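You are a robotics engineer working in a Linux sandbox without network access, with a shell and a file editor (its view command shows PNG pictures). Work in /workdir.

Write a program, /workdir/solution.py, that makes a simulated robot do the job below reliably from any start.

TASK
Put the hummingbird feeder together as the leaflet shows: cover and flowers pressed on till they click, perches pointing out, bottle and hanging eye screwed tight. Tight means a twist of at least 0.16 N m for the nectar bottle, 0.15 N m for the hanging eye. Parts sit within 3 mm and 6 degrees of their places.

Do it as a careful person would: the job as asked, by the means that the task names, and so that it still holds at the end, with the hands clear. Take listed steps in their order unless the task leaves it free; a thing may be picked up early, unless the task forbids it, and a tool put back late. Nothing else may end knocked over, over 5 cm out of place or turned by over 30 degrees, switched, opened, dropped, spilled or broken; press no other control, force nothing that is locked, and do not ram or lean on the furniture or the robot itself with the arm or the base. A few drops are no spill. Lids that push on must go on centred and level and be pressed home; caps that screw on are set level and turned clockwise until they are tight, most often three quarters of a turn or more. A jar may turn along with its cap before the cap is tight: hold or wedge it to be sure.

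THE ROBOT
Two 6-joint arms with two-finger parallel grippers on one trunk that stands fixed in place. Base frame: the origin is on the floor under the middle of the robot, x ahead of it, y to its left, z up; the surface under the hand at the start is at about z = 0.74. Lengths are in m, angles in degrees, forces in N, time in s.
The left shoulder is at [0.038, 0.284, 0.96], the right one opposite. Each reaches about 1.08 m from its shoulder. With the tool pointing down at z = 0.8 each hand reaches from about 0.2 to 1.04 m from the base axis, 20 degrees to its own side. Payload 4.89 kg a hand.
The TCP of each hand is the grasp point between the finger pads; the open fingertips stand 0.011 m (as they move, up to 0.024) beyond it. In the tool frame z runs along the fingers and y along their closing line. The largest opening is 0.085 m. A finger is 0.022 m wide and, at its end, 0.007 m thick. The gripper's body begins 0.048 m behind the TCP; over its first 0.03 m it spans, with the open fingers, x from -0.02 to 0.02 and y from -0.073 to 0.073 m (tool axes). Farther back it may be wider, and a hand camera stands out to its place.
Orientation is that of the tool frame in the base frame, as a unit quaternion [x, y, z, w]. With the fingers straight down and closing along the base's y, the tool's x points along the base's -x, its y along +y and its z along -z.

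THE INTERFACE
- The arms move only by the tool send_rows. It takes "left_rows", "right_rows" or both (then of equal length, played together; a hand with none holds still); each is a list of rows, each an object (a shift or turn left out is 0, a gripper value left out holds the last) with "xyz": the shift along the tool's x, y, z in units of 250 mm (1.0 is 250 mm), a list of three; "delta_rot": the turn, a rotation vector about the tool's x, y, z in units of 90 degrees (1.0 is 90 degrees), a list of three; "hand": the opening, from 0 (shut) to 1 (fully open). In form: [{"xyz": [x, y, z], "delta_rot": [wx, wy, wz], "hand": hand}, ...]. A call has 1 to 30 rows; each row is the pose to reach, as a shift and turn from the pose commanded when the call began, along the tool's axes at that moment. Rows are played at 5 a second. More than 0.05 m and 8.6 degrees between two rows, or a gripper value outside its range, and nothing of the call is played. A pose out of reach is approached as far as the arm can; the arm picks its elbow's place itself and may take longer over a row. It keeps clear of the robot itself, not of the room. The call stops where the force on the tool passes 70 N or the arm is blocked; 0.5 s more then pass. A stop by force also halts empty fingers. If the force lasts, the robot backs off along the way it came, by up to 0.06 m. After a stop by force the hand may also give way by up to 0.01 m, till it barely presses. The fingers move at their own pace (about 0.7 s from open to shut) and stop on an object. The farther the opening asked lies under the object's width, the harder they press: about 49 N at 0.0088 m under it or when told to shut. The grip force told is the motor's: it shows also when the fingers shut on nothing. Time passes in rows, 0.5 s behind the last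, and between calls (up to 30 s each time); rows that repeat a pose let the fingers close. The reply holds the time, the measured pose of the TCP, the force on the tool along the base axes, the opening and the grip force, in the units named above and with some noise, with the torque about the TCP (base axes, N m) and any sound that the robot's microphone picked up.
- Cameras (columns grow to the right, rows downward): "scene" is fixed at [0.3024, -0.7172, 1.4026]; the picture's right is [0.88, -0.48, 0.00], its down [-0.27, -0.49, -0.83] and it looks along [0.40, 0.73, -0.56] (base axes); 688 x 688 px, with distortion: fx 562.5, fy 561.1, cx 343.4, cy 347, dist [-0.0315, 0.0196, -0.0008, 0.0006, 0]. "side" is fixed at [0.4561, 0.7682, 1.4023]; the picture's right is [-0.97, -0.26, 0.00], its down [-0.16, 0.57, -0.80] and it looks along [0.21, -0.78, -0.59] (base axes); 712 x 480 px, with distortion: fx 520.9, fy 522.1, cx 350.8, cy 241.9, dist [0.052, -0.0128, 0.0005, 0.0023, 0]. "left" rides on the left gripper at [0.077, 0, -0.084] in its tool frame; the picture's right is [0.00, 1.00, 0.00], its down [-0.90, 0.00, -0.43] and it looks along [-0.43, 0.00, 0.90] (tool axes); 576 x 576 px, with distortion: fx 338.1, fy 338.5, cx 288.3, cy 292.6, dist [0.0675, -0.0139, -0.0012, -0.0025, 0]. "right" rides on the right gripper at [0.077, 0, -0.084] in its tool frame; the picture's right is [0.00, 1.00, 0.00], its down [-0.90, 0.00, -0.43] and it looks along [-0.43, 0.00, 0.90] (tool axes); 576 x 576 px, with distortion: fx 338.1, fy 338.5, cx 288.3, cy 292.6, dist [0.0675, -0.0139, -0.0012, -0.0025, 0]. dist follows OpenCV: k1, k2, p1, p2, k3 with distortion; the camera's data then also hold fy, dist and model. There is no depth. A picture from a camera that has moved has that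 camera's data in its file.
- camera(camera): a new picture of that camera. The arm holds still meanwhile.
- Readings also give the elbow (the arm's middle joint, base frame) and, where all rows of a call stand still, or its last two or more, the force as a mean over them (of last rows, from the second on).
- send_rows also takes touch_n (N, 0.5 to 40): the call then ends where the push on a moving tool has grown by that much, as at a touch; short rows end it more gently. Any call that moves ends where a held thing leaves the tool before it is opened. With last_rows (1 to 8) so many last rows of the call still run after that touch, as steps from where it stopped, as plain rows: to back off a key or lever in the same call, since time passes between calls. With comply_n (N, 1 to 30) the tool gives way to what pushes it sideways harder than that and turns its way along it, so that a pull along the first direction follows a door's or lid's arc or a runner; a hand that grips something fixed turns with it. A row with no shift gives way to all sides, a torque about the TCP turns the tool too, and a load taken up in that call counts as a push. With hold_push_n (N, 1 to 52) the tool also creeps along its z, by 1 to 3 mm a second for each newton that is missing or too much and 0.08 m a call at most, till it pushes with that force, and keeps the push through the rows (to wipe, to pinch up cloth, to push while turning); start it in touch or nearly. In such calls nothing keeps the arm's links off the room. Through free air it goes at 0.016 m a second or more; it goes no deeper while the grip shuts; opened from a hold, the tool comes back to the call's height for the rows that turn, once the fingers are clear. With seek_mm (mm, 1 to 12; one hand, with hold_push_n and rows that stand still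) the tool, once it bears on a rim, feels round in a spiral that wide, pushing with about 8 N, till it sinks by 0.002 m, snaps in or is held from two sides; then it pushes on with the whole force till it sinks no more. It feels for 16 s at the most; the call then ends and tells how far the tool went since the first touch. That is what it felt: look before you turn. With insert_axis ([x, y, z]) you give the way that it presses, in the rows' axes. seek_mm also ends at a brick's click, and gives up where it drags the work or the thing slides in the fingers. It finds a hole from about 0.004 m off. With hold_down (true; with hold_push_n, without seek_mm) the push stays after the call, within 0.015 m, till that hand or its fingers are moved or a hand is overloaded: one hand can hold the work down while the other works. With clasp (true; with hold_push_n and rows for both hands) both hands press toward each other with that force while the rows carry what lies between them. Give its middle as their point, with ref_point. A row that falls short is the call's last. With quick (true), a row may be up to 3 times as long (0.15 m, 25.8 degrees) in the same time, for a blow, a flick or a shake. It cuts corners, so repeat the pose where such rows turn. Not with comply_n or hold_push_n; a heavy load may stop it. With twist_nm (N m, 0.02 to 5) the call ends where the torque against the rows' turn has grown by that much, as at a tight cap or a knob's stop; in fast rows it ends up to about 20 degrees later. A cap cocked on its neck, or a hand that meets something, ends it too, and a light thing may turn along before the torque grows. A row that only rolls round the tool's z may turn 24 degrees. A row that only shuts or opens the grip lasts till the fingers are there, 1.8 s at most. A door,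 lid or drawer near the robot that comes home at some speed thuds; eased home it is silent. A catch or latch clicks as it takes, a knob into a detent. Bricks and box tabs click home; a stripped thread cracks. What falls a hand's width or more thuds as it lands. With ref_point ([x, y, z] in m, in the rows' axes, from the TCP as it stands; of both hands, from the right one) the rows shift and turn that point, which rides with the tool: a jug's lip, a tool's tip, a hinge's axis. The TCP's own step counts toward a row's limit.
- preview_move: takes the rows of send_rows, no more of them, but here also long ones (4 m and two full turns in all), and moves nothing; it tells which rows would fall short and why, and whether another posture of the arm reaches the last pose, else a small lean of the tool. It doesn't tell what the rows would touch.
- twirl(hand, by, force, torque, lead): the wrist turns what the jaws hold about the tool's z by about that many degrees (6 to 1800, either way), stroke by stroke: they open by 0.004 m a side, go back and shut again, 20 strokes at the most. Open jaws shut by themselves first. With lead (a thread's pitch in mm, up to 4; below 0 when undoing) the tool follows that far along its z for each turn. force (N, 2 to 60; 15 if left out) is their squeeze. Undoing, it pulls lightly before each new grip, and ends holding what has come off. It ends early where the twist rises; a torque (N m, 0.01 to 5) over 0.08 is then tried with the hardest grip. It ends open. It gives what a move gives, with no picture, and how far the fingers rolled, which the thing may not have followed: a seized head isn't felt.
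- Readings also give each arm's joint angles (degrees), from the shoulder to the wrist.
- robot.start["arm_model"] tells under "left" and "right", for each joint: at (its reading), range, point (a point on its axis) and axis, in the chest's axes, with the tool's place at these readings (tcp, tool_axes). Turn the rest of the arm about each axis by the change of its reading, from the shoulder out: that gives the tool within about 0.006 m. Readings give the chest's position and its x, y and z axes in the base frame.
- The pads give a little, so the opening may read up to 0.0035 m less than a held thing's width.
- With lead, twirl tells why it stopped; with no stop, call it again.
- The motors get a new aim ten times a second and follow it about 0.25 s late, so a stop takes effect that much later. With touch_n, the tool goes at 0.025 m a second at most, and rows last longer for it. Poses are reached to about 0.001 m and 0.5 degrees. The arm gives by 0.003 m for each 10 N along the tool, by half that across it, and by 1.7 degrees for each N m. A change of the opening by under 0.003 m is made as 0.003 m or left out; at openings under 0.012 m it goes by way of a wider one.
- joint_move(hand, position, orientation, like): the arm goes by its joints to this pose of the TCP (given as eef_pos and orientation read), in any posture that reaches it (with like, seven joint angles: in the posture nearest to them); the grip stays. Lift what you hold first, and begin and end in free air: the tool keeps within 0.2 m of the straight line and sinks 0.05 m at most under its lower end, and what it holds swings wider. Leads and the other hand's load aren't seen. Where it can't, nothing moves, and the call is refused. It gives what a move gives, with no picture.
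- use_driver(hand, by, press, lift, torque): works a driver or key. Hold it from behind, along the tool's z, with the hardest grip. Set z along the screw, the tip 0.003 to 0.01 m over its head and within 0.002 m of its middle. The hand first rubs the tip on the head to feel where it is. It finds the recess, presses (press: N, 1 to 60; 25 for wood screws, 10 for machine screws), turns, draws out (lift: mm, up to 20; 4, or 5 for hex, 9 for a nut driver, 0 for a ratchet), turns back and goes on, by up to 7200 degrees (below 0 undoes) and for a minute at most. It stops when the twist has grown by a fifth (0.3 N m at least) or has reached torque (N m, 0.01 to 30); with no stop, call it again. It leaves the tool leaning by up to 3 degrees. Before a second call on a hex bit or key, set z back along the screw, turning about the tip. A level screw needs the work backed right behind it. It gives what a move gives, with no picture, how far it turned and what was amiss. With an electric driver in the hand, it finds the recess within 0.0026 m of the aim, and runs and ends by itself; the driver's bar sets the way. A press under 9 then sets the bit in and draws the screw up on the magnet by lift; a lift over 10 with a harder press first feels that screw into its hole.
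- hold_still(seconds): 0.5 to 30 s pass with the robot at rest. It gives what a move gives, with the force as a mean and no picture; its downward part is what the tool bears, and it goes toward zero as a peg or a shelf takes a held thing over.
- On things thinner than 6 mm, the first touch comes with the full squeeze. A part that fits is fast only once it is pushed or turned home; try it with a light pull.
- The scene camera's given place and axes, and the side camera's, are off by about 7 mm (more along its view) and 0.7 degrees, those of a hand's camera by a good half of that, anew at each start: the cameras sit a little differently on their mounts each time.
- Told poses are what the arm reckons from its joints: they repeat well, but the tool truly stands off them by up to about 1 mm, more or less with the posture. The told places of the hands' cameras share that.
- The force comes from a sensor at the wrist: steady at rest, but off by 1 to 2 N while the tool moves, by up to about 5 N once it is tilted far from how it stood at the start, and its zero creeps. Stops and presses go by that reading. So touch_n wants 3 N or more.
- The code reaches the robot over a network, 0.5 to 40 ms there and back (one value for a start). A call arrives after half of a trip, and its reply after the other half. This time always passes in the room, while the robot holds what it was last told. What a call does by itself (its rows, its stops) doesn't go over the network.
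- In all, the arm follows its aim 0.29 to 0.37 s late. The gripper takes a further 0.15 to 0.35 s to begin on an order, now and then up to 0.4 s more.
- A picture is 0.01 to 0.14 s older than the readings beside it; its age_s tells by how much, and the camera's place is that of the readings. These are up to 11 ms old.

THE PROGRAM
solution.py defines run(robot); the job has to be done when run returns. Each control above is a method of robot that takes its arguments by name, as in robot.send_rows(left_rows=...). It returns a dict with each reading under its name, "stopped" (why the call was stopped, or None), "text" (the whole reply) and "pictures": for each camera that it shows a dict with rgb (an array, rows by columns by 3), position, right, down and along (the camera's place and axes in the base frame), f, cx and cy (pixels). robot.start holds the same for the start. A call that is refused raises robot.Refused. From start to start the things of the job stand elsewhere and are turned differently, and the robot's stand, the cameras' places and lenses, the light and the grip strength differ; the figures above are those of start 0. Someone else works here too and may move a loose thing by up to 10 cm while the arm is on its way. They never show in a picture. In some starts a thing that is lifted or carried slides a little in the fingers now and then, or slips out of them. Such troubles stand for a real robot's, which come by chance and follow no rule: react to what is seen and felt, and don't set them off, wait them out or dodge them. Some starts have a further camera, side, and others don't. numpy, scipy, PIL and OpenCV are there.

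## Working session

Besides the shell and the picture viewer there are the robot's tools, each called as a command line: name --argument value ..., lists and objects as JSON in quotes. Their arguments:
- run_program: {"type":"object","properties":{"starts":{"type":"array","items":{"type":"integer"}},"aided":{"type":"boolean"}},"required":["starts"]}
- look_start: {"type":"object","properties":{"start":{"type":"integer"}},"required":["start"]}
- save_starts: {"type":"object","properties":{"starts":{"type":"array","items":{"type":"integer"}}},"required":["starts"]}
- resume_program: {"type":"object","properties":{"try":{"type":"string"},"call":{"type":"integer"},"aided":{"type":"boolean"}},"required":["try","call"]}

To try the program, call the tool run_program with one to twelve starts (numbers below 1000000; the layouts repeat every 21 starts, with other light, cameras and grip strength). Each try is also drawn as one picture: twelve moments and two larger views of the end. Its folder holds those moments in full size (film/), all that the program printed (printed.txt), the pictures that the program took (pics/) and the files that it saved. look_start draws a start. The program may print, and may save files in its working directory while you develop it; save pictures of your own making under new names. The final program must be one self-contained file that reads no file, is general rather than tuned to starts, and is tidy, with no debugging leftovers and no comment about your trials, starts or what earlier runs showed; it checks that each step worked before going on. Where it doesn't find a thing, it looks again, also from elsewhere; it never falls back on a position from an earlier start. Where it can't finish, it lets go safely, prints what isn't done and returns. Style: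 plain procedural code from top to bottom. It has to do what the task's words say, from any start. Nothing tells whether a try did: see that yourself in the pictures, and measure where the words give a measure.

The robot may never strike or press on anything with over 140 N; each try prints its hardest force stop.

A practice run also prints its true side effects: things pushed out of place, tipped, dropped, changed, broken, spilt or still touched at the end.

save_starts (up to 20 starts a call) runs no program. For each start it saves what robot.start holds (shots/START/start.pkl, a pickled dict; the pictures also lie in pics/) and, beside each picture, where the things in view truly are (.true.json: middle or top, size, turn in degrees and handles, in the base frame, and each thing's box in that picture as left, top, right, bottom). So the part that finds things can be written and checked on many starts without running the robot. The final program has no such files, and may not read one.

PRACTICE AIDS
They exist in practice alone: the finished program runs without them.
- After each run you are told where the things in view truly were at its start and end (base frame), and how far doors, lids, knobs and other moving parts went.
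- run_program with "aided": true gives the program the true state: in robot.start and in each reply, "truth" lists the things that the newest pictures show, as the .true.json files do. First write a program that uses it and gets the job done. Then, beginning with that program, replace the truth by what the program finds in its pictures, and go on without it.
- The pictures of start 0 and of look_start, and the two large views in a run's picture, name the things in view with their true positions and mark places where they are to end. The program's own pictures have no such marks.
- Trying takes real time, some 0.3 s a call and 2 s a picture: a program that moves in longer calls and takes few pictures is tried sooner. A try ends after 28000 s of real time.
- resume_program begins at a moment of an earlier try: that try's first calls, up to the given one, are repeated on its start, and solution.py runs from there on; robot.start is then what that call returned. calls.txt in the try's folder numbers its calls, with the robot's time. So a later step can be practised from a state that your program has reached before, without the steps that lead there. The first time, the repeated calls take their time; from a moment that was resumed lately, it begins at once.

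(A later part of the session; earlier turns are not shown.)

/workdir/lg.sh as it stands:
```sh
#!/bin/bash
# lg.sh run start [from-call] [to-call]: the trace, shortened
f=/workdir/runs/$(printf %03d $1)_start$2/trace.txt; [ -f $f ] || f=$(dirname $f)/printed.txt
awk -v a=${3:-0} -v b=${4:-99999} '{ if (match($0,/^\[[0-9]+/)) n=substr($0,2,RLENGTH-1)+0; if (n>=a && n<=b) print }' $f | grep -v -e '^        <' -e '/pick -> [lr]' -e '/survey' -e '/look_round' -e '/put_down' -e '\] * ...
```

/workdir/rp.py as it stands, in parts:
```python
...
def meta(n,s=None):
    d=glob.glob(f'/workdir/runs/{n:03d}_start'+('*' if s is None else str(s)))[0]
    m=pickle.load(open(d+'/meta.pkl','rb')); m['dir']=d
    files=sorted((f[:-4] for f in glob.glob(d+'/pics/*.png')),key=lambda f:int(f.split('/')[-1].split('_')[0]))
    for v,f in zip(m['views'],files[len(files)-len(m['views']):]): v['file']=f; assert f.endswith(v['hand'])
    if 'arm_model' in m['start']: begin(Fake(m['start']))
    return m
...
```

run_program --starts '[11,12,14,16,17,18,19,20,25,28,31,34]' --aided true

```text
start 11: the program ran to its end; ended at 899 s after 460 calls; force stops 0; side effects: none; picture: runs/030_start11/film.png
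truly, at the start (base frame, m): nectar basin middle [0.745, 0.049, 0.754], turned 4.0 degrees; perch middle [0.943, 0.385, 0.754], turned -36.0 degrees; perch middle [0.844, 0.027, 0.754], turned -90.0 degrees; perch middle [0.636, 0.23, 0.754], turned -123.0 degrees; perch middle [0.716, 0.417, 0.754], turned -60.0 degrees; ant moat middle [0.603, -0.027, 0.748], turned -174.0 degrees; feeder cover middle [0.879, 0.235, 0.754], turned -73.0 degrees; feeding flower middle [0.934, 0.015, 0.751], turned -124.0 degrees; feeding flower middle [0.78, -0.245, 0.75], turned 63.0 degrees; feeding flower middle [0.847, -0.119, 0.751], turned -79.0 degrees; feeding flower middle [0.928, -0.337, 0.751], turned -28.0 degrees; nectar bottle middle [0.923, -0.22, 0.768], turned -81.0 degrees; hanging eye middle [0.844, -0.391, 0.747], turned 166.0 degrees; flower holder middle [0.738, -0.177, 0.747], turned -92.0 degrees; bottle holder middle [0.927, -0.123, 0.753], turned -94.0 degrees
truly, at the end (base frame, m): nectar basin middle [0.736, 0.109, 0.754], turned -17.0 degrees; perch middle [0.817, 0.072, 0.772], turned -24.0 degrees; perch middle [0.656, 0.146, 0.772], turned 156.0 degrees; perch middle [0.699, 0.028, 0.772], turned -114.0 degrees; perch middle [0.773, 0.19, 0.772], turned 66.0 degrees; ant moat middle [0.736, 0.109, 0.892], turned 179.0 degrees; feeder cover middle [0.736, 0.109, 0.773], turned -114.0 degrees; feeding flower middle [0.718, 0.068, 0.775], turned -153.0 degrees; feeding flower middle [0.777, 0.09, 0.775], turned -51.0 degrees; feeding flower middle [0.695, 0.128, 0.775], turned -80.0 degrees; feeding flower middle [0.755, 0.15, 0.775], turned -6.0 degrees; nectar bottle middle [0.736, 0.109, 0.834], turned 46.0 degrees; hanging eye middle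 [0.736, 0.109, 0.91], turned 118.0 degrees
The feeder is put together.

start 12: the program ran to its end; ended at 958 s after 497 calls; force stops 0; side effects: none; picture: runs/030_start12/film.png
truly, at the start (base frame, m): nectar basin middle [0.791, -0.021, 0.754], turned 97.0 degrees; perch middle [0.565, 0.049, 0.754], turned -45.0 degrees; perch middle [0.748, 0.271, 0.754], turned -31.0 degrees; perch middle [0.762, 0.391, 0.754], turned -69.0 degrees; perch middle [0.631, 0.322, 0.754], turned 21.0 degrees; ant moat middle [0.96, 0.0, 0.748], turned -169.0 degrees; feeder cover middle [0.91, 0.202, 0.754], turned -61.0 degrees; feeding flower middle [0.674, -0.349, 0.751], turned -157.0 degrees; feeding flower middle [0.69, -0.152, 0.751], turned 80.0 degrees; feeding flower middle [0.79, -0.339, 0.751], turned 155.0 degrees; feeding flower middle [0.595, -0.232, 0.751], turned -137.0 degrees; nectar bottle middle [0.939, -0.236, 0.768], turned -18.0 degrees; hanging eye middle [0.844, -0.148, 0.747], turned -135.0 degrees; flower holder middle [0.755, -0.215, 0.747], turned -90.0 degrees; bottle holder middle [0.971, -0.165, 0.753], turned -89.0 degrees
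truly, at the end (base frame, m): nectar basin middle [0.764, 0.031, 0.754], turned 92.0 degrees; perch middle [0.812, -0.044, 0.772], turned -57.0 degrees; perch middle [0.839, 0.078, 0.772], turned 33.0 degrees; perch middle [0.717, 0.106, 0.772], turned 123.0 degrees; perch middle [0.689, -0.017, 0.772], turned -147.0 degrees; ant moat middle [0.764, 0.031, 0.892], turned -162.0 degrees; feeder cover middle [0.764, 0.031, 0.773], turned -57.0 degrees; feeding flower middle [0.74, 0.069, 0.775], turned -138.0 degrees; feeding flower middle [0.788, -0.007, 0.775], turned 89.0 degrees; feeding flower middle [0.726, 0.006, 0.775], turned 177.0 degrees; feeding flower middle [0.802, 0.055, 0.775], turned -126.0 degrees; nectar bottle middle [0.764, 0.031, 0.834], turned -107.0 degrees; hanging eye middle [0.764, 0.031, 0.91], turned 146.0 degrees
The feeder is put together.

start 14: the program ran to its end; ended at 799 s after 401 calls; force stops 0; side effects: none; picture: runs/030_start14/film.png
truly, at the start (base frame, m): nectar basin middle [0.827, 0.003, 0.754], turned 85.0 degrees; perch middle [0.84, 0.356, 0.754], turned 119.0 degrees; perch middle [0.792, 0.2, 0.754], turned -87.0 degrees; perch middle [0.69, 0.248, 0.754], turned 59.0 degrees; perch middle [0.912, 0.456, 0.754], turned -44.0 degrees; ant moat middle [0.689, -0.154, 0.748], turned 49.0 degrees; feeder cover middle [0.958, 0.204, 0.754], turned -69.0 degrees; feeding flower middle [0.875, -0.375, 0.751], turned 43.0 degrees; feeding flower middle [0.779, 0.11, 0.751], turned 112.0 degrees; feeding flower middle [0.92, -0.128, 0.751], turned -22.0 degrees; feeding flower middle [0.667, 0.009, 0.751], turned -39.0 degrees; nectar bottle middle [0.994, -0.029, 0.768], turned 27.0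 degrees; hanging eye middle [0.882, -0.239, 0.747], turned -99.0 degrees; flower holder middle [0.805, -0.215, 0.747], turned -90.0 degrees
truly, at the end (base frame, m): nectar basin middle [0.568, 0.134, 0.754], turned 89.0 degrees; perch middle [0.479, 0.128, 0.772], turned -176.0 degrees; perch middle [0.573, 0.045, 0.772], turned -86.0 degrees; perch middle [0.562, 0.223, 0.772], turned 94.0 degrees; perch middle [0.656, 0.139, 0.772], turned 4.0 degrees; ant moat middle [0.568, 0.134, 0.892], turned 66.0 degrees; feeder cover middle [0.568, 0.134, 0.773], turned -86.0 degrees; feeding flower middle [0.57, 0.089, 0.775], turned 92.0 degrees; feeding flower middle [0.523, 0.131, 0.775], turned 105.0 degrees; feeding flower middle [0.565, 0.179, 0.775], turned 4.0 degrees; feeding flower middle [0.613, 0.137, 0.775], turned -25.0 degrees; nectar bottle middle [0.568, 0.134, 0.834], turned -113.0 degrees; hanging eye middle [0.568, 0.134, 0.91], turned 147.0 degrees
The feeder is put together.

start 16: the program ran to its end; ended at 910 s after 430 calls; force stops 0; side effects: none; picture: runs/030_start16/film.png
truly, at the start (base frame, m): nectar basin middle [0.854, -0.108, 0.754], turned -90.0 degrees; perch middle [0.977, -0.126, 0.754], turned 126.0 degrees; perch middle [0.629, 0.301, 0.754], turned -152.0 degrees; perch middle [0.82, 0.199, 0.754], turned -14.0 degrees; perch middle [1.068, 0.249, 0.754], turned -18.0 degrees; ant moat middle [0.913, -0.494, 0.748], turned 98.0 degrees; feeder cover middle [0.865, 0.065, 0.754], turned 4.0 degrees; feeding flower middle [0.67, -0.372, 0.751], turned -8.0 degrees; feeding flower middle [1.04, -0.301, 0.751], turned -70.0 degrees; feeding flower middle [0.881, -0.339, 0.751], turned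 -48.0 degrees; feeding flower middle [0.925, -0.393, 0.751], turned 75.0 degrees; nectar bottle middle [0.834, -0.22, 0.768], turned 106.0 degrees; hanging eye middle [0.728, -0.116, 0.747], turned -98.0 degrees; flower holder middle [0.755, -0.315, 0.747], turned -90.0 degrees
truly, at the end (base frame, m): nectar basin middle [0.628, 0.051, 0.754], turned -93.0 degrees; perch middle [0.69, 0.115, 0.772], turned 46.0 degrees; perch middle [0.564, 0.114, 0.772], turned 136.0 degrees; perch middle [0.691, -0.011, 0.772], turned -44.0 degrees; perch middle [0.566, -0.013, 0.772], turned -134.0 degrees; ant moat middle [0.628, 0.052, 0.892], turned 114.0 degrees; feeder cover middle [0.628, 0.051, 0.773], turned -44.0 degrees; feeding flower middle [0.595, 0.083, 0.775], turned 19.0 degrees; feeding flower middle [0.596, 0.019, 0.775], turned 155.0 degrees; feeding flower middle [0.66, 0.02, 0.775], turned -42.0 degrees; feeding flower middle [0.659, 0.084, 0.775], turned 102.0 degrees; nectar bottle middle [0.628, 0.051, 0.834], turned -123.0 degrees; hanging eye middle [0.628, 0.051, 0.91], turned -50.0 degrees
The feeder is put together.

start 17: the program ran to its end; ended at 915 s after 454 calls; force stops 0; side effects: none; picture: runs/030_start17/film.png
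truly, at the start (base frame, m): nectar basin middle [0.613, 0.013, 0.754], turned 101.0 degrees; perch middle [0.825, 0.327, 0.754], turned 64.0 degrees; perch middle [0.602, 0.224, 0.754], turned -125.0 degrees; perch middle [0.672, 0.144, 0.754], turned -48.0 degrees; perch middle [0.941, 0.337, 0.754], turned -11.0 degrees; ant moat middle [0.675, -0.328, 0.748], turned -140.0 degrees; feeder cover middle [0.846, 0.108, 0.754], turned -78.0 degrees; feeding flower middle [1.006, -0.285, 0.751], turned -110.0 degrees; feeding flower middle [0.837, -0.313, 0.751], turned 129.0 degrees; feeding flower middle [0.948, -0.303, 0.751], turned 1.0 degrees; feeding flower middle [0.775, -0.058, 0.751], turned -86.0 degrees; nectar bottle middle [0.858, -0.101, 0.768], turned 117.0 degrees; hanging eye middle [1.055, -0.228, 0.747], turned -24.0 degrees; flower holder middle [0.755, -0.215, 0.747], turned -90.0 degrees
truly, at the end (base frame, m): nectar basin middle [0.615, -0.03, 0.754], turned 102.0 degrees; perch middle [0.583, 0.053, 0.772], turned 111.0 degrees; perch middle [0.532, -0.062, 0.772], turned -159.0 degrees; perch middle [0.647, -0.113, 0.772], turned -69.0 degrees; perch middle [0.698, 0.002, 0.772], turned 21.0 degrees; ant moat middle [0.614, -0.03, 0.892], turned -122.0 degrees; feeder cover middle [0.615, -0.03, 0.773], turned -69.0 degrees; feeding flower middle [0.631, -0.072, 0.775], turned -163.0 degrees; feeding flower middle [0.657, -0.014, 0.775], turned 152.0 degrees; feeding flower middle [0.599, 0.012, 0.775], turned 36.0 degrees; feeding flower middle [0.573, -0.046, 0.775], turned -80.0 degrees; nectar bottle middle [0.615, -0.03, 0.834], turned -118.0 degrees; hanging eye middle [0.615, -0.03, 0.91], turned -155.0 degrees
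The feeder is put together.

start 18: the program ran to its end; ended at 1032 s after 502 calls; force stops 0; side effects: none; picture: runs/030_start18/film.png
truly, at the start (base frame, m): nectar basin middle [0.801, 0.063, 0.754], turned -83.0 degrees; perch middle [0.916, 0.428, 0.754], turned 34.0 degrees; perch middle [0.644, 0.139, 0.754], turned 11.0 degrees; perch middle [0.683, 0.328, 0.754], turned 178.0 degrees; perch middle [0.84, 0.382, 0.754], turned -73.0 degrees; ant moat middle [0.662, 0.008, 0.748], turned 118.0 degrees; feeder cover middle [0.913, 0.25, 0.754], turned -82.0 degrees; feeding flower middle [0.933, -0.283, 0.751], turned -143.0 degrees; feeding flower middle [0.989, -0.249, 0.751], turned -70.0 degrees; feeding flower middle [0.861, -0.118, 0.751], turned 21.0 degrees; feeding flower middle [0.867, -0.05, 0.751], turned -102.0 degrees; nectar bottle middle [0.973, -0.024, 0.768], turned -7.0 degrees; hanging eye middle [0.645, -0.152, 0.747], turned 141.0 degrees; flower holder middle [0.755, -0.165, 0.747], turned -90.0 degrees
truly, at the end (base frame, m): nectar basin middle [0.788, 0.121, 0.754], turned -103.0 degrees; perch middle [0.877, 0.124, 0.772], turned 2.0 degrees; perch middle [0.791, 0.032, 0.772], turned -88.0 degrees; perch middle [0.784, 0.21, 0.772], turned 92.0 degrees; perch middle [0.699, 0.117, 0.772], turned -178.0 degrees; ant moat middle [0.788, 0.121, 0.892], turned 101.0 degrees; feeder cover middle [0.788, 0.121, 0.773], turned -88.0 degrees; feeding flower middle [0.786, 0.166, 0.775], turned -111.0 degrees; feeding flower middle [0.833, 0.123, 0.775], turned -70.0 degrees; feeding flower middle [0.743, 0.119, 0.775], turned 17.0 degrees; feeding flower middle [0.79, 0.076, 0.775], turned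 -112.0 degrees; nectar bottle middle [0.788, 0.121, 0.834], turned -123.0 degrees; hanging eye middle [0.788, 0.121, 0.91], turned 129.0 degrees
The feeder is put together.

start 19: the program ran to its end; ended at 924 s after 449 calls; force stops 0; side effects: none; picture: runs/030_start19/film.png
truly, at the start (base frame, m): nectar basin middle [0.86, -0.094, 0.754], turned -78.0 degrees; perch middle [0.687, 0.336, 0.754], turned 53.0 degrees; perch middle [0.741, -0.158, 0.754], turned 173.0 degrees; perch middle [0.653, 0.085, 0.754], turned -149.0 degrees; perch middle [0.766, 0.259, 0.754], turned 155.0 degrees; ant moat middle [0.619, -0.142, 0.748], turned -155.0 degrees; feeder cover middle [0.922, 0.123, 0.754], turned -40.0 degrees; feeding flower middle [0.959, -0.332, 0.751], turned 39.0 degrees; feeding flower middle [0.969, -0.424, 0.751], turned 160.0 degrees; feeding flower middle [0.819, -0.292, 0.751], turned -63.0 degrees; feeding flower middle [0.64, -0.413, 0.751], turned 66.0 degrees; nectar bottle middle [0.863, -0.426, 0.768], turned 121.0 degrees; hanging eye middle [1.01, -0.087, 0.747], turned -89.0 degrees; flower holder middle [0.755, -0.315, 0.747], turned -90.0 degrees; bottle holder middle [0.94, -0.26, 0.753], turned -90.0 degrees
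truly, at the end (base frame, m): nectar basin middle [0.768, -0.005, 0.754], turned -64.0 degrees; perch middle [0.855, 0.012, 0.772], turned 10.0 degrees; perch middle [0.784, -0.092, 0.772], turned -80.0 degrees; perch middle [0.681, -0.02, 0.772], turned -170.0 degrees; perch middle [0.752, 0.083, 0.772], turned 100.0 degrees; ant moat middle [0.768, -0.004, 0.892], turned -148.0 degrees; feeder cover middle [0.768, -0.005, 0.773], turned -80.0 degrees; feeding flower middle [0.724, -0.013, 0.775], turned 54.0 degrees; feeding flower middle [0.76, 0.04, 0.775], turned -162.0 degrees; feeding flower middle [0.776, -0.049, 0.775], turned -47.0 degrees; feeding flower middle [0.812, 0.004, 0.775], turned 85.0 degrees; nectar bottle middle [0.768, -0.005, 0.834], turned -114.0 degrees; hanging eye middle [0.768, -0.005, 0.91], turned 143.0 degrees
The feeder is put together.

start 20: the program ran to its end; ended at 944 s after 449 calls; force stops 0; side effects: none; picture: runs/030_start20/film.png
truly, at the start (base frame, m): nectar basin middle [0.86, -0.096, 0.754], turned -88.0 degrees; perch middle [0.696, -0.092, 0.754], turned -42.0 degrees; perch middle [0.887, 0.339, 0.754], turned 151.0 degrees; perch middle [0.768, 0.279, 0.754], turned 48.0 degrees; perch middle [0.768, 0.39, 0.754], turned 170.0 degrees; ant moat middle [0.996, -0.062, 0.748], turned -74.0 degrees; feeder cover middle [0.9, 0.115, 0.754], turned -92.0 degrees; feeding flower middle [0.79, -0.279, 0.751], turned 78.0 degrees; feeding flower middle [0.773, -0.457, 0.751], turned 162.0 degrees; feeding flower middle [1.035, -0.131, 0.751], turned -55.0 degrees; feeding flower middle [0.762, -0.053, 0.751], turned -46.0 degrees; nectar bottle middle [0.631, -0.269, 0.768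], turned 11.0 degrees; hanging eye middle [0.962, -0.365, 0.747], turned 54.0 degrees; flower holder middle [0.705, -0.255, 0.747], turned -86.0 degrees; bottle holder middle [0.94, -0.21, 0.753], turned -90.0 degrees
truly, at the end (base frame, m): nectar basin middle [0.615, 0.062, 0.754], turned -82.0 degrees; perch middle [0.698, 0.031, 0.772], turned -20.0 degrees; perch middle [0.645, 0.145, 0.772], turned 70.0 degrees; perch middle [0.585, -0.022, 0.772], turned -110.0 degrees; perch middle [0.531, 0.092, 0.772], turned 160.0 degrees; ant moat middle [0.614, 0.061, 0.892], turned 24.0 degrees; feeder cover middle [0.615, 0.062, 0.773], turned -110.0 degrees; feeding flower middle [0.657, 0.046, 0.775], turned 97.0 degrees; feeding flower middle [0.63, 0.104, 0.775], turned -160.0 degrees; feeding flower middle [0.572, 0.077, 0.775], turned 133.0 degrees; feeding flower middle [0.6, 0.019, 0.775], turned -62.0 degrees; nectar bottle middle [0.615, 0.062, 0.834], turned 41.0 degrees; hanging eye middle [0.615, 0.062, 0.91], turned 113.0 degrees
The feeder is put together.

start 25: the program ran to its end; ended at 911 s after 475 calls; force stops 0; side effects: none; picture: runs/030_start25/film.png
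truly, at the start (base frame, m): nectar basin middle [0.698, 0.033, 0.754], turned -106.0 degrees; perch middle [0.723, 0.335, 0.754], turned 62.0 degrees; perch middle [0.82, 0.39, 0.754], turned 34.0 degrees; perch middle [0.829, 0.088, 0.754], turned -77.0 degrees; perch middle [0.721, 0.249, 0.754], turned 82.0 degrees; ant moat middle [0.773, -0.373, 0.748], turned -24.0 degrees; feeder cover middle [0.869, 0.229, 0.754], turned 175.0 degrees; feeding flower middle [0.849, -0.155, 0.751], turned -61.0 degrees; feeding flower middle [0.904, 0.09, 0.751], turned 154.0 degrees; feeding flower middle [0.914, -0.034, 0.751], turned 53.0 degrees; feeding flower middle [0.852, -0.045, 0.751], turned 76.0 degrees; nectar bottle middle [0.784, -0.276, 0.768], turned -3.0 degrees; hanging eye middle [0.836, -0.231, 0.747], turned -10.0 degrees; flower holder middle [0.713, -0.209, 0.747], turned -78.0 degrees
truly, at the end (base frame, m): nectar basin middle [0.643, 0.013, 0.754], turned -108.0 degrees; perch middle [0.677, 0.095, 0.772], turned 68.0 degrees; perch middle [0.61, -0.069, 0.772], turned -112.0 degrees; perch middle [0.725, -0.021, 0.772], turned -22.0 degrees; perch middle [0.561, 0.047, 0.772], turned 158.0 degrees; ant moat middle [0.643, 0.013, 0.892], turned 7.0 degrees; feeder cover middle [0.643, 0.013, 0.773], turned 158.0 degrees; feeding flower middle [0.66, 0.055, 0.775], turned -49.0 degrees; feeding flower middle [0.602, 0.03, 0.775], turned 130.0 degrees; feeding flower middle [0.685, -0.004, 0.775], turned -70.0 degrees; feeding flower middle [0.626, -0.029, 0.775], turned 95.0 degrees; nectar bottle middle [0.643, 0.013, 0.834], turned -160.0 degrees; hanging eye middle [0.643, 0.013, 0.91], turned 135.0 degrees
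The feeder is put together.

start 28: the program ran to its end; ended at 855 s after 432 calls; force stops 0; side effects: none; picture: runs/030_start28/film.png
truly, at the start (base frame, m): nectar basin middle [0.767, -0.068, 0.754], turned -143.0 degrees; perch middle [0.651, 0.21, 0.754], turned 31.0 degrees; perch middle [0.717, 0.124, 0.754], turned -101.0 degrees; perch middle [0.704, 0.354, 0.754], turned 75.0 degrees; perch middle [0.976, 0.383, 0.754], turned 96.0 degrees; ant moat middle [0.882, -0.373, 0.748], turned -76.0 degrees; feeder cover middle [0.914, 0.168, 0.754], turned 102.0 degrees; feeding flower middle [1.008, 0.015, 0.751], turned 149.0 degrees; feeding flower middle [0.617, -0.037, 0.751], turned 12.0 degrees; feeding flower middle [0.601, -0.399, 0.751], turned 98.0 degrees; feeding flower middle [0.819, -0.302, 0.751], turned 1.0 degrees; nectar bottle middle [1.01, -0.061, 0.768], turned -138.0 degrees; hanging eye middle [0.969, -0.352, 0.747], turned 155.0 degrees; flower holder middle [0.755, -0.265, 0.747], turned -90.0 degrees; bottle holder middle [0.957, -0.115, 0.753], turned -91.0 degrees
truly, at the end (base frame, m): nectar basin middle [0.565, -0.19, 0.754], turned -159.0 degrees; perch middle [0.643, -0.146, 0.772], turned 29.0 degrees; perch middle [0.488, -0.233, 0.772], turned -151.0 degrees; perch middle [0.609, -0.267, 0.772], turned -61.0 degrees; perch middle [0.522, -0.112, 0.772], turned 119.0 degrees; ant moat middle [0.565, -0.19, 0.892], turned -66.0 degrees; feeder cover middle [0.565, -0.19, 0.773], turned 29.0 degrees; feeding flower middle [0.587, -0.229, 0.775], turned 39.0 degrees; feeding flower middle [0.604, -0.168, 0.775], turned 1.0 degrees; feeding flower middle [0.543, -0.15, 0.775],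 turned 130.0 degrees; feeding flower middle [0.526, -0.212, 0.775], turned 14.0 degrees; nectar bottle middle [0.565, -0.19, 0.834], turned 109.0 degrees; hanging eye middle [0.565, -0.19, 0.91], turned 116.0 degrees
The feeder is put together.

start 31: the program crashed; ended at 674 s after 335 calls; force stops 3, the hardest at 337 N; side effects: hf perch0 on the floor; hf perch1 on the floor; hf bottle is still touched; hf moat is still touched; picture: runs/030_start31/film.png
truly, at the start (base frame, m): nectar basin middle [0.764, 0.047, 0.754], turned 39.0 degrees; perch middle [0.612, 0.122, 0.754], turned 166.0 degrees; perch middle [0.641, 0.243, 0.754], turned -161.0 degrees; perch middle [0.614, 0.346, 0.754], turned -133.0 degrees; perch middle [0.73, 0.49, 0.754], turned 28.0 degrees; ant moat middle [0.918, -0.236, 0.748], turned 40.0 degrees; feeder cover middle [0.885, 0.284, 0.754], turned -38.0 degrees; feeding flower middle [0.67, -0.223, 0.751], turned 101.0 degrees; feeding flower middle [0.691, -0.103, 0.751], turned -70.0 degrees; feeding flower middle [0.84, -0.086, 0.751], turned 46.0 degrees; feeding flower middle [0.884, -0.001, 0.751], turned 151.0 degrees; nectar bottle middle [0.784, -0.337, 0.768], turned -133.0 degrees; hanging eye middle [0.96, 0.123, 0.747], turned 131.0 degrees; flower holder middle [0.755, -0.165, 0.747], turned -90.0 degrees; bottle holder middle [0.94, -0.11, 0.753], turned -90.0 degrees
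truly, at the end (base frame, m): nectar basin middle [0.594, -0.029, 0.721], turned 57.0 degrees; perch middle [0.638, 0.695, 0.013], turned 95.0 degrees; perch middle [0.81, 0.383, 0.013], turned 66.0 degrees; perch middle [0.936, -0.055, 0.745], turned 25.0 degrees; perch middle [0.492, -0.427, 0.764], turned 117.0 degrees; ant moat middle [0.767, 0.048, 0.873], turned 43.0 degrees; feeder cover middle [0.767, 0.048, 0.754], turned -91.0 degrees; feeding flower middle [0.812, 0.047, 0.756], turned 88.0 degrees; feeding flower middle [0.767, 0.093, 0.756], turned -87.0 degrees; feeding flower middle [0.766, 0.003, 0.756], turned 136.0 degrees; feeding flower middle [0.722, 0.048, 0.756], turned 82.0 degrees; nectar bottle middle [0.767, 0.048, 0.815], turned -149.0 degrees; hanging eye middle [0.96, 0.123, 0.747], turned 131.0 degrees; flower holder middle [0.755, -0.165, 0.747], turned -90.0 degrees; bottle holder middle [0.94, -0.111, 0.753], turned -90.0 degrees; leaflet middle [1.116, -0.042, 0.873], turned -89.0 degrees
tion.py", line 1552, in inner
    out = plain(*a, **k)
  File "solution.py", line 1192, in put_down
    lower(hand, goal, 13, 2.0)
    ~~~~~^^^^^^^^^^^^^^^^^^^^^
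  File "solution.py", line 1552, in inner
    out = plain(*a, **k)
  File "solution.py", line 1172, in lower
    send(hand, [shift(z=z) @ end for z in np.arange(height, -4, -step)], touch_n=4)
    ~~~~^^^^^^^^^^^^^^^^^^^^^^^^^^^^^^^^^^^^^^^^^^^^^^^^^^^^^^^^^^^^^^^^^^^^^^^^^^^
  File "solution.py", line 331, in send
    reply = world["reply"] = world["robot"].send_rows(**{hand + "_rows": rows}, **options)
                             ~~~~~~~~~~~~~~~~~~~~~~~~^^^^^^^^^^^^^^^^^^^^^^^^^^^^^^^^^^^^^
  File "solution.py", line 1526, in call
    reply = getattr(self.robot, name)(**kw)
           ~~~~~~~~~~~~^^
Refused: row 1 steps farther than a row can; nothing moved

During handling of the above exception, another exception occurred:

Traceback (most recent call last):
  File "solution.py", line 1610, in run
    plain_run(Spy(robot))
    ~~~~~~~~~^^^^^^^^^^^^
  File "solution.py", line 1476, in run
    put_down(hand)
    ~~~~~~~~^^^^^^
  File "solution.py", line 1552, in inner
    out = plain(*a, **k)
  File "solution.py", line 1192, in put_down
    lower(hand, goal, 13, 2.0)
    ~~~~~^^^^^^^^^^^^^^^^^^^^^
  File "solution.py", line 1552, in inner
    out = plain(*a, **k)
  File "solution.py", line 1172, in lower
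    send(hand, [shift(z=z) @ end for z in np.arange(height, -4, -step)], touch_n=4)
    ~~~~^^^^^^^^^^^^^^^^^^^^^^^^^^^^^^^^^^^^^^^^^^^^^^^^^^^^^^^^^^^^^^^^^^^^^^^^^^^
  File "solution.py", line 331, in send
    reply = world["reply"] = world["robot"].send_rows(**{hand + "_rows": rows}, **options)
                             ~~~~~~~~~~~~~~~~~~~~~~~~^^^^^^^^^^^^^^^^^^^^^^^^^^^^^^^^^^^^^
  File "solution.py", line 1526, in call
    reply = getattr(self.robot, name)(**kw)
Refused: row 1 steps farther than a row can; nothing moved

start 34: the program ran to its end; ended at 807 s after 419 calls; force stops 0; side effects: none; picture: runs/030_start34/film.png
truly, at the start (base frame, m): nectar basin middle [0.88, 0.018, 0.754], turned -65.0 degrees; perch middle [0.631, 0.318, 0.754], turned 24.0 degrees; perch middle [0.733, 0.318, 0.754], turned -95.0 degrees; perch middle [0.994, 0.409, 0.754], turned -62.0 degrees; perch middle [0.727, 0.121, 0.754], turned 133.0 degrees; ant moat middle [0.702, -0.033, 0.748], turned 64.0 degrees; feeder cover middle [0.887, 0.229, 0.754], turned -39.0 degrees; feeding flower middle [0.911, -0.116, 0.751], turned 102.0 degrees; feeding flower middle [0.94, -0.413, 0.75], turned 19.0 degrees; feeding flower middle [0.856, -0.151, 0.751], turned 119.0 degrees; feeding flower middle [0.86, -0.097, 0.751], turned 31.0 degrees; nectar bottle middle [0.958, -0.337, 0.768], turned -87.0 degrees; hanging eye middle [0.733, -0.373, 0.747], turned 28.0 degrees; flower holder middle [0.755, -0.215, 0.747], turned -90.0 degrees
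truly, at the end (base frame, m): nectar basin middle [0.57, -0.179, 0.754], turned -108.0 degrees; perch middle [0.619, -0.253, 0.772], turned -57.0 degrees; perch middle [0.645, -0.13, 0.772], turned 33.0 degrees; perch middle [0.496, -0.227, 0.772], turned -147.0 degrees; perch middle [0.522, -0.104, 0.772], turned 123.0 degrees; ant moat middle [0.57, -0.179, 0.892], turned 47.0 degrees; feeder cover middle [0.57, -0.179, 0.773], turned -57.0 degrees; feeding flower middle [0.532, -0.203, 0.775], turned 120.0 degrees; feeding flower middle [0.595, -0.216, 0.775], turned 111.0 degrees; feeding flower middle [0.546, -0.141, 0.775], turned 135.0 degrees; feeding flower middle [0.608, -0.154, 0.775], turned 46.0 degrees; nectar bottle middle [0.57, -0.179, 0.834], turned 41.0 degrees; hanging eye middle [0.57, -0.179, 0.91], turned 117.0 degrees
The feeder is put together.
```

```bash
cd /workdir; ./lg.sh 30 31 255 340 | cut -c1-190; cat cl.py
```

```text
[255|481s] follow <base [561.6 -29.9 763.5]> -> True like[0.97, 0.77] err[-0.4 1.1 0.]
[255|481s] === MOUNT bottle cpu 17 
[255|481s] plan_pick 1 24 (right <bottle [785.9 -337.4 768.] z[-0.7, -0.71, 0.0]> pinch(w56 low1 l90) 72) 0.5s
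[258|490s] follow <bottle [785.7 -336.4 768.] z[-0.68, -0.73, 0.0]> -> True like[0.81, 0.96] err[1.7 0.6 0.] tilt90
[261|497s] take right <bottle [785.7 -336.4 768.] z[-0.68, -0.73, 0.0]> 56 -> True opening 55.8
[262|498s] hand_over right
[267|507s] measure_grip bottle moved [-0.2 0.1 -2.6] [-0.3 -3.3 0.7] [0.62, 1.57] err[-0.4 -2.1 0.6] tilt45
[270|514s] take left <bottle [651.6 154.9 887.6] z[0.02, 0.75, 0.67]> 56 -> True opening 57.3
[273|516s] measure_grip bottle moved [0.7 1.8 -1.] [-3.2 -0.3 -0.8] [0.49, 0.68] err[-0.8 0.4 -1.] tilt45
[273|516s] /hand_over -> left 
[276|524s] measure_grip bottle moved [-0.1 -0.4 -0.] [-0. -0.3 -0.1] [0.43, 0.79] err[-1.5 1.2 -0.8] tilt1
[276|524s] follow <base [561. -29.9 763.5]> -> True like[0.95, 0.76] err[-1. 1.1 0.]
[278|530s] lower left [561. -29.9 771.] 23 1.20 -> 6.20 load[0.2, 0.01]
[278|530s] /insert -> [0. 0. 31.] 
[278|530s] screw_tight left
[280|536s] screw_by left 115.10 3.20 -> True load[15.6, 0.03] z866.7 roll123
[285|545s] take left <bottle [561.5 -30.4 840.]> 56 -> True opening 55.8
[287|555s] screw_by left 221.40 3.20 -> True load[18.3, 0.02] z866.8 roll125
[291|563s] take left <bottle [561. -30.6 840.]> 56 -> True opening 55.0
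[293|576s] screw_by left 219.90 3.20 -> True load[18.9, 0.02] z867.2 roll124
[297|584s] take left <bottle [560.6 -30.6 840.]> 56 -> True opening 55.8
[299|592s] screw_by left 220.10 3.20 -> False load[1.1, -0.02] z867.7 roll48
[301|594s] screw_by left 2.50 0 -> True load[26.1, 0.18] z867.6 roll51
[302|595s] screw_by left 2.50 0 -> True load[26.1, 0.21] z867.6 roll53
[304|598s] /screw_tight -> True 
[308|605s] follow <base [562.1 -30. 763.5]> -> True like[0.96, 0.48] err[0.1 1. -0.]
[310|610s] follow <base [561.8 -29.9 763.5]> #2 -> True like[0.97, 0.84] err[-0.2 1.1 0.]
[310|610s] === MOUNT moat cpu 19 
[310|610s] plan_pick 2 24 (right <moat [919.2 -236. 748.2]> pinch(w54 low0 l0) 70) 0.1s
[314|625s] follow <moat [919.3 -236.2 748.2]> -> True like[0.98, 1.0] err[1.3 -0.2 0.2]
[314|625s] forget <moat [1095.8 -156.1 748.2]> -> None 
[314|625s] add <moat [1093.1 -118.7 748.2]> -> True 0.73 err[175.1 117.3 0.2]
[317|631s] take right <moat [919.3 -236.2 748.2]> 54 -> True opening 53.4
[320|636s] measure_grip moat moved [0. -1. 0.1] [0. 0.7 -0.3] [0.83, 1.0] err[0.6 -0.3 0.1]
[320|636s] follow <base [563.9 -30.6 763.5]> -> True like[0.99, 0.39] err[1.9 0.4 0.]
[322|638s] !! stopped in row 20 (right hand): the force on the tool passed its limit at 337 N (the readings are from after the stop); the commanded pose is now the measur
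[322|642s] lower right [563.9 -30.6 885.] 19 1.20 -> 10.49 load[-2.0, -0.02]
[323|642s] !! None ['heard: thud, thud, thud, thud']
[325|645s] measure_grip moat moved [0.3 1.6 -11.] [0.1 -3.2 0.4] [0.3, 1.0] err[9.6 7.4 -22.] tilt3
[325|645s] forget <base [563.9 -30.6 763.5]> -> None 
[325|645s] look_round [563.9 -30.6 750.]
[331|658s] add <perch [938.9 -56.7 745.3] z[-0.5, -0.26, -0.83]> -> True 0.78 err[2.9 -1.7 0.3] tilt146
[331|658s] follow <base [563.9 -30.6 763.5]> -> False like[-0.01, 0.23] err[-8.1 -0.6 33.] tilt61
[331|658s] /insert -> None 
[331|658s] put_down right
[332|658s] !! stopped in row 18 (right hand): the force on the tool passed its limit at 72 N (the readings are from after the stop); the commanded pose is now the measure
[332|671s] put_down right
[333|671s] !! stopped in row 10 (right hand): the force on the tool passed its limit at 104 N (the readings are from after the stop); the commanded pose is now the measur
import sys
from rp import *
np.set_printoptions(precision=2,suppress=True,linewidth=200)
m=meta(int(sys.argv[1]),int(sys.argv[2])); a,b=int(sys.argv[3]),int(sys.argv[4])
for c in m['calls']:
    if a<=c['n']<=b:
        r=c['reply']; h='left' if 'left_rows' in c['kw'] else 'right'
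        rows=c['kw'][h+'_rows']; o={k:v for k,v in c['kw'].items() if not k.endswith('rows')}
        print(c['n'],r['clock'],h[0],len(rows),'hand',None if 'hand' not in rows[-1] else round(rows[-1]['hand']*85,1),o or '',np.array(r[h+'_eef_pos'])*1000,'F',r[h+'_contact_force'],'M',r[h+'_moment'],'w',round(r[h+'_gripper_width']*1000,1),r[h+'_finger_force'],'roll',r[h+'_joint angles'][6],(r['stopped'] or '')[:50])
```

View /workdir/runs/030_start31/film.png

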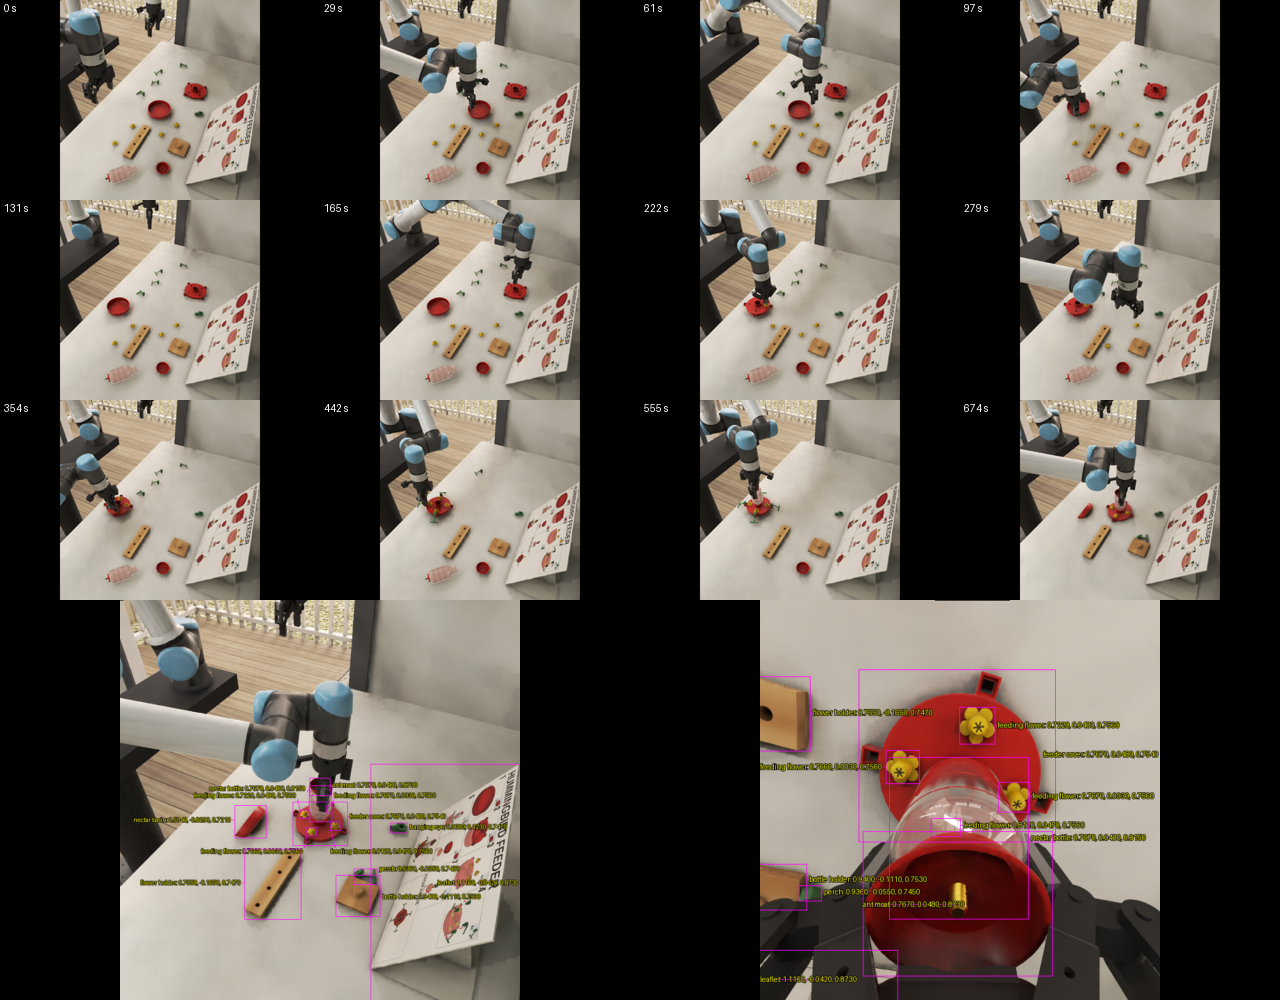

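```bash
cd /workdir && python cl.py 30 31 317 324 | cut -c1-210; python - <<'E'
from rp import *
m=meta(30,31)
print([c['reply']['text'][:900] for c in m['calls'] if c['n']==322][0])
E
for d in runs/02[89]_start* runs/030_start*; do s=${d##*start}; r=$(echo $d | sed 's/runs.0//; s/_.*//'); ./lg.sh $r $s | awk -v t="$r:$s" '/=== MOUNT moat/{f=1} /=== MOUNT eye/{f=0} f&&/measure_grip/{match($0,/err\[[^]]*\]/); a=substr($0,RSTART,RLENGTH)} f&&/follow <base/{match($0,/like\[[^]]*\] err\[[^]]*\]/); b=substr($0,RSTART,RLENGTH)} f&&/lower/{match($0,/-> .*/); print t,"moat",a,"base",b,substr($0,RSTART,RLENGTH)}'; done
```

```text
317 631.2 r 2 hand 49.0  [ 919.5 -236.5  764.5] F [0.8, -0.2, -0.1] M [0.03, 0.1, -0.01] w 53.4 16.8 roll -13.4 
318 632.6 r 4 hand None  [ 919.2 -236.1  789. ] F [-0.1, -0.2, -0.3] M [0.02, -0.01, -0.04] w 53.4 16.7 roll -13.5 
319 636.3 r 15 hand None  [616.3  15.3 985.5] F [1.2, -0.1, -0.2] M [0.03, 0.17, -0.02] w 53.4 16.9 roll -11.9 
321 638.0 r 5 hand None  [563.6 -30.8 930.7] F [0.2, 0.1, 0.0] M [0.0, 0.04, -0.03] w 53.4 16.8 roll -12.5 
322 642.5 r 20 hand None {'touch_n': 4} [568.2 -23.6 920.1] F [1.0, -0.5, -2.0] M [0.11, 0.08, -0.02] w 55.8 25.1 roll -12.4 stopped in row 20 (right hand): the force on the t
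323 643.7 r 3 hand None  [567.4 -23.7 940.9] F [0.2, 0.4, -1.8] M [-0.05, 0.02, -0.04] w 55.8 25.5 roll -12.5 
324 645.3 r 5 hand None  [618.5  12.8 985.5] F [0.1, -0.4, -1.7] M [0.08, 0.02, -0.02] w 55.8 25.1 roll -11.1 
clock: 642.5
left_eef_pos: [0.4302, 0.5183, 1.0321]
left_orientation: [-0.003, 1.0, 0.003, -0.001]
left_contact_force: [0.5, 0.3, 0.1]
left_moment: [-0.1, 0.02, -0.02]
left_gripper_width: 0.085
left_finger_force: 0.0
left_joint angles: [-35.3, -16.7, 0.0, 120.5, 103.8, 90.3, -35.0]
left_elbow: [-0.0361, 0.3441, 1.3671]
right_eef_pos: [0.5682, -0.0236, 0.9201]
right_orientation: [-0.328, 0.944, 0.004, 0.021]
right_contact_force: [1.0, -0.5, -2.0]
right_moment: [0.11, 0.08, -0.02]
right_gripper_width: 0.0558
right_finger_force: 25.1
right_joint angles: [25.9, 24.5, 0.0, 94.3, 121.2, 89.8, -12.4]
right_elbow: [0.216, -0.3369, 1.3471]
right joints allow a turn about the tool's z of: [180.0, -160.0]
chest position: [0.0006, -0.0003, 0.9601]
chest axes: [[1.0, 0.0, -0.0007], [0.0, 1.0, 0.0003], [0.0007, -0.0003, 1.0]]
heard: pop, thud, thud, thud, thud
stops so far: 1, the hardest at 337 N
sto
28:0 moat err[0.8 0.2 0.7] base like[0.99, 0.39] err[1.8 -0.3 0.] -> 12.39 load[0.7, 0.0]
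28:0 moat err[1.4 0.1 0.5] base like[0.99, 0.39] err[1.4 -0. 0.] -> 11.02 load[-0.2, 0.0]
28:0 moat err[1. -1. 0.3] base like[0.98, 0.39] err[1.5 -0.6 0.] -> 11.45 load[-0.7, 0.0]
28:0 moat err[1.1 -1. -0.4] base like[0.98, 0.39] err[1.1 0. 0.] -> 10.52 load[0.2, 0.0]
28:0 moat err[1.3 -0.5 0.4] base like[0.98, 0.41] err[1.5 -0.3 0.] -> 10.53 load[0.3, 0.01]
28:0 moat err[1.6 -1.4 -0.3] base like[0.98, 0.41] err[1.4 -0.3 0.] -> -1.00 load[-0.1, 0.01]
28:1 moat err[-0.1 0.4 1.9] base like[0.98, 0.39] err[0.6 1.3 0.] -> 0.67 load[1.3, 0.01]
28:3 moat err[-0.3 1.3 0.3] base like[0.98, 0.4] err[-0.6 1.3 0.] -> -0.64 load[1.0, 0.01]
28:9 moat  base  -> None 
28:9 moat err[-0.1 0.3 0.1] base like[0.99, 0.39] err[0.4 -1. 0.] -> -1.03 load[0.7, 0.03]
29:10 moat err[0.3 -0.5 1.7] base like[0.98, 0.39] err[1.3 1.1 0.] -> 0.69 load[-0.1, 0.02]
29:13 moat err[-0.1 -0.2 0.1] base like[0.99, 0.39] err[0.5 -0. 0.] -> 10.99 load[0.3, 0.03]
29:13 moat err[-0.5 -0.6 0.6] base like[0.99, 0.39] err[0.4 -0.2 0.] -> 10.44 load[-0.1, 0.0]
29:13 moat err[-0.7 0.3 0.3] base like[0.98, 0.39] err[-0.2 -1.1 0.] -> 12.42 load[-0.2, 0.01]
29:13 moat err[0. -0. -0.4] base like[0.99, 0.39] err[-0.5 -1. 0.] -> 10.03 load[0.5, 0.02]
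29:13 moat err[-0.5 0.2 0.] base like[0.99, 0.4] err[-0. -1.1 0.] -> -0.57 load[0.6, 0.02]
29:15 moat err[0. 0.2 -0.2] base like[0.98, 0.48] err[0.6 1.2 0.] -> -0.80 load[1.0, 0.0]
29:2 moat err[0.8 -0.3 -0.8] base like[0.99, 0.39] err[-0.3 -0.6 0.] -> -1.27 load[0.7, 0.02]
29:4 moat err[0.8 -0.4 0.2] base like[0.99, 0.39] err[1.3 -0. 0.] -> -0.91 load[1.3, 0.0]
29:5 moat err[0.3 -0.3 -0.] base like[0.98, 0.38] err[0.1 -1. 0.] -> -1.72 load[0.7, 0.0]
29:6 moat err[-0.6 0.8 1.1] base like[0.98, 0.39] err[0.2 1.5 0.] -> 11.02 load[-0.8, 0.01]
29:6 moat err[-1. 0.8 0.] base like[0.98, 0.39] err[-0.1 2.2 0.] -> -0.86 load[0.2, 0.03]
29:7 moat err[1.3 0.7 -0.1] base like[0.99, 0.4] err[1.7 0.1 0.] -> -0.71 load[0.8, 0.0]
29:8 moat  base  -> None 
29:8 moat err[1.7 -0.7 -0.6] base like[0.98, 0.39] err[1.5 -1. 0.] -> -1.73 load[3.5, 0.03]
30:11 moat err[1.1 -0.3 -0.2] base like[0.98, 0.39] err[1.2 -0. 0.] -> -0.83 load[1.0, 0.01]
30:12 moat err[-0.8 -0.1 -0.8] base like[0.95, 0.53] err[-0.4 -0.3 0.] -> -1.18 load[3.6, 0.12]
30:14 moat err[-0.2 -0.4 0.5] base like[0.98, 0.4] err[0.2 -0.5 0.] -> -0.96 load[0.6, 0.02]
30:16 moat err[-0.3 0.3 0.9] base like[0.98, 0.39] err[-0.8 0.5 0.] -> -0.33 load[1.8, -0.01]
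30:17 moat err[-0.5 -0.4 0.5] base like[0.98, 0.39] err[-1.1 0.2 0.] -> -0.35 load[1.4, -0.01]
30:18 moat err[1.2 -0.8 0.3] base like[0.97, 0.39] err[1. -0.6 0.] -> -1.11 load[4.4, -0.01]
30:19 moat err[-0.2 0.5 -0.1] base like[0.98, 0.4] err[0. 0.5 0.] -> 10.34 load[2.0, 0.0]
30:19 moat err[-0.8 0.4 0.3] base like[0.99, 0.4] err[-0.2 0.7 0.] -> -0.54 load[2.5, 0.0]
30:20 moat err[0.3 -1. -0.7] base  -> False 0.64 err[-2.8 -0.8 7.1]
30:20 moat err[-0.3 -0.2 0.2] base like[0.99, 0.38] err[-0.2 -0.5 0.] -> -0.45 load[1.6, 0.0]
30:25 moat err[-0.3 -0.2 0.2] base like[0.99, 0.38] err[-0.5 -0. 0.] -> -0.89 load[1.5, 0.01]
30:28 moat err[0.9 -0.2 -0.1] base like[0.99, 0.39] err[0.4 0.2 0.] -> -1.41 load[0.4, 0.0]
30:31 moat err[0.6 -0.3 0.1] base like[0.99, 0.39] err[1.9 0.4 0.] -> 10.49 load[-2.0, -0.02]
30:34 moat err[0.4 1.1 0.4] base like[0.99, 0.39] err[0.1 0.6 0.] -> -0.78 load[0.5, 0.01]
```

```bash
cd /workdir && sed -n '319,325p' runs/030_start31/calls.txt | cut -c1-200; ./lg.sh 30 31 | grep -e measure_grip -e '!! st' | cut -c1-130; python - <<'E'
from rp import *
m=meta(30,31)
kw=[c['kw'] for c in m['calls'] if c['n']==322][0]
rows=[{k:[float(x) for x in v] for k,v in r.items()} for r in kw['right_rows']]
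open('rows31.py','w').write('ROWS = '+repr(rows)+'\n')
for s in (11,14,25,28,34):
    m=meta(30,s)
    print(s,[(c['n'],c['reply']['stopped'][:20]) for c in m['calls'] if c['kw'].get('touch_n')==4 and len(next(iter(c['kw'].values())))==20 and c['reply']['stopped']][-1:])
E
cat rows31.py > solution.py; cat >> solution.py <<'E'
def show(r):
    print(r['clock'], r['right_eef_pos'], r['right_contact_force'], r['right_moment'], r['right_gripper_width'], r['stopped'], [l for l in r['text'].splitlines() if 'heard' in l])
def run(robot):
    show(robot.start)
    show(robot.send_rows(right_rows=ROWS, touch_n=4))
E
```

```text
319 636.3 s send_rows
320 636.3 s camera
321 638.0 s send_rows
322 642.5 s send_rows
323 643.7 s send_rows
324 645.3 s send_rows
325 645.4 s camera
[94|176s] measure_grip cover moved [0.2 0.2 0.3] [-0.1 0.6 -0.1] [0.81, 0.72] err[0.2 -0.5 -0.4]
[105|193s] !! stopped in row 4 (left hand): the held thing left the tool; the commanded pose is now the measured one []
[115|209s] measure_grip flower moved [-0. 0.5 0.2] [-0. -0.1 1.2] [0.89, 0.65] err[-0.6 1. -0.4] tilt1
[133|238s] measure_grip flower moved [0. -0.1 0.4] [0. -0. -0.5] [0.86, 0.61] err[-0.1 0.5 -0.4]
[167|309s] measure_grip flower moved [0.1 -0.5 0.8] [-0.2 -0.4 -0.8] [0.93, 0.76] err[0.3 0.1 -1.1] tilt1
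[187|348s] measure_grip flower moved [0.1 -0.8 0.4] [-0. -0.3 -0.2] [0.89, 0.79] err[0.2 -0.7 -0.7] tilt1
[206|385s] measure_grip perch moved [0.1 0.1 0.1] [-0. 0.8 0.4] [0.88, 0.97] err[-0.1 0.2 -0.3]
[220|412s] measure_grip perch moved [0. -0.1 0.3] [0. 0.1 0.5] [0.89, 0.7] err[-0.2 0.3 0.1]
[234|436s] measure_grip perch moved [-0.2 0.5 0.1] [0. -1.8 -0.3] [0.88, 0.94] err[-0.3 0.6 0.3]
[249|467s] measure_grip perch moved [-0.1 -0.2 -0.4] [0. -1.2 0.2] [0.7, 0.61] err[-1.3 0.7 0.5]
[267|507s] measure_grip bottle moved [-0.2 0.1 -2.6] [-0.3 -3.3 0.7] [0.62, 1.57] err[-0.4 -2.1 0.6] tilt45
[273|516s] measure_grip bottle moved [0.7 1.8 -1.] [-3.2 -0.3 -0.8] [0.49, 0.68] err[-0.8 0.4 -1.] tilt45
[276|524s] measure_grip bottle moved [-0.1 -0.4 -0.] [-0. -0.3 -0.1] [0.43, 0.79] err[-1.5 1.2 -0.8] tilt1
[320|636s] measure_grip moat moved [0. -1. 0.1] [0. 0.7 -0.3] [0.83, 1.0] err[0.6 -0.3 0.1]
[322|638s] !! stopped in row 20 (right hand): the force on the tool passed its limit at 337 N (the readings are from after the sto
[325|645s] measure_grip moat moved [0.3 1.6 -11.] [0.1 -3.2 0.4] [0.3, 1.0] err[9.6 7.4 -22.] tilt3
[332|658s] !! stopped in row 18 (right hand): the force on the tool passed its limit at 72 N (the readings are from after the stop
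[333|671s] !! stopped in row 10 (right hand): the force on the tool passed its limit at 104 N (the readings are from after the sto
11 [(345, 'stopped in row 20 (l')]
14 [(302, 'stopped in row 20 (l')]
25 [(366, 'stopped in row 20 (r')]
28 [(316, 'stopped in row 20 (r')]
34 [(307, 'stopped in row 20 (l')]
```

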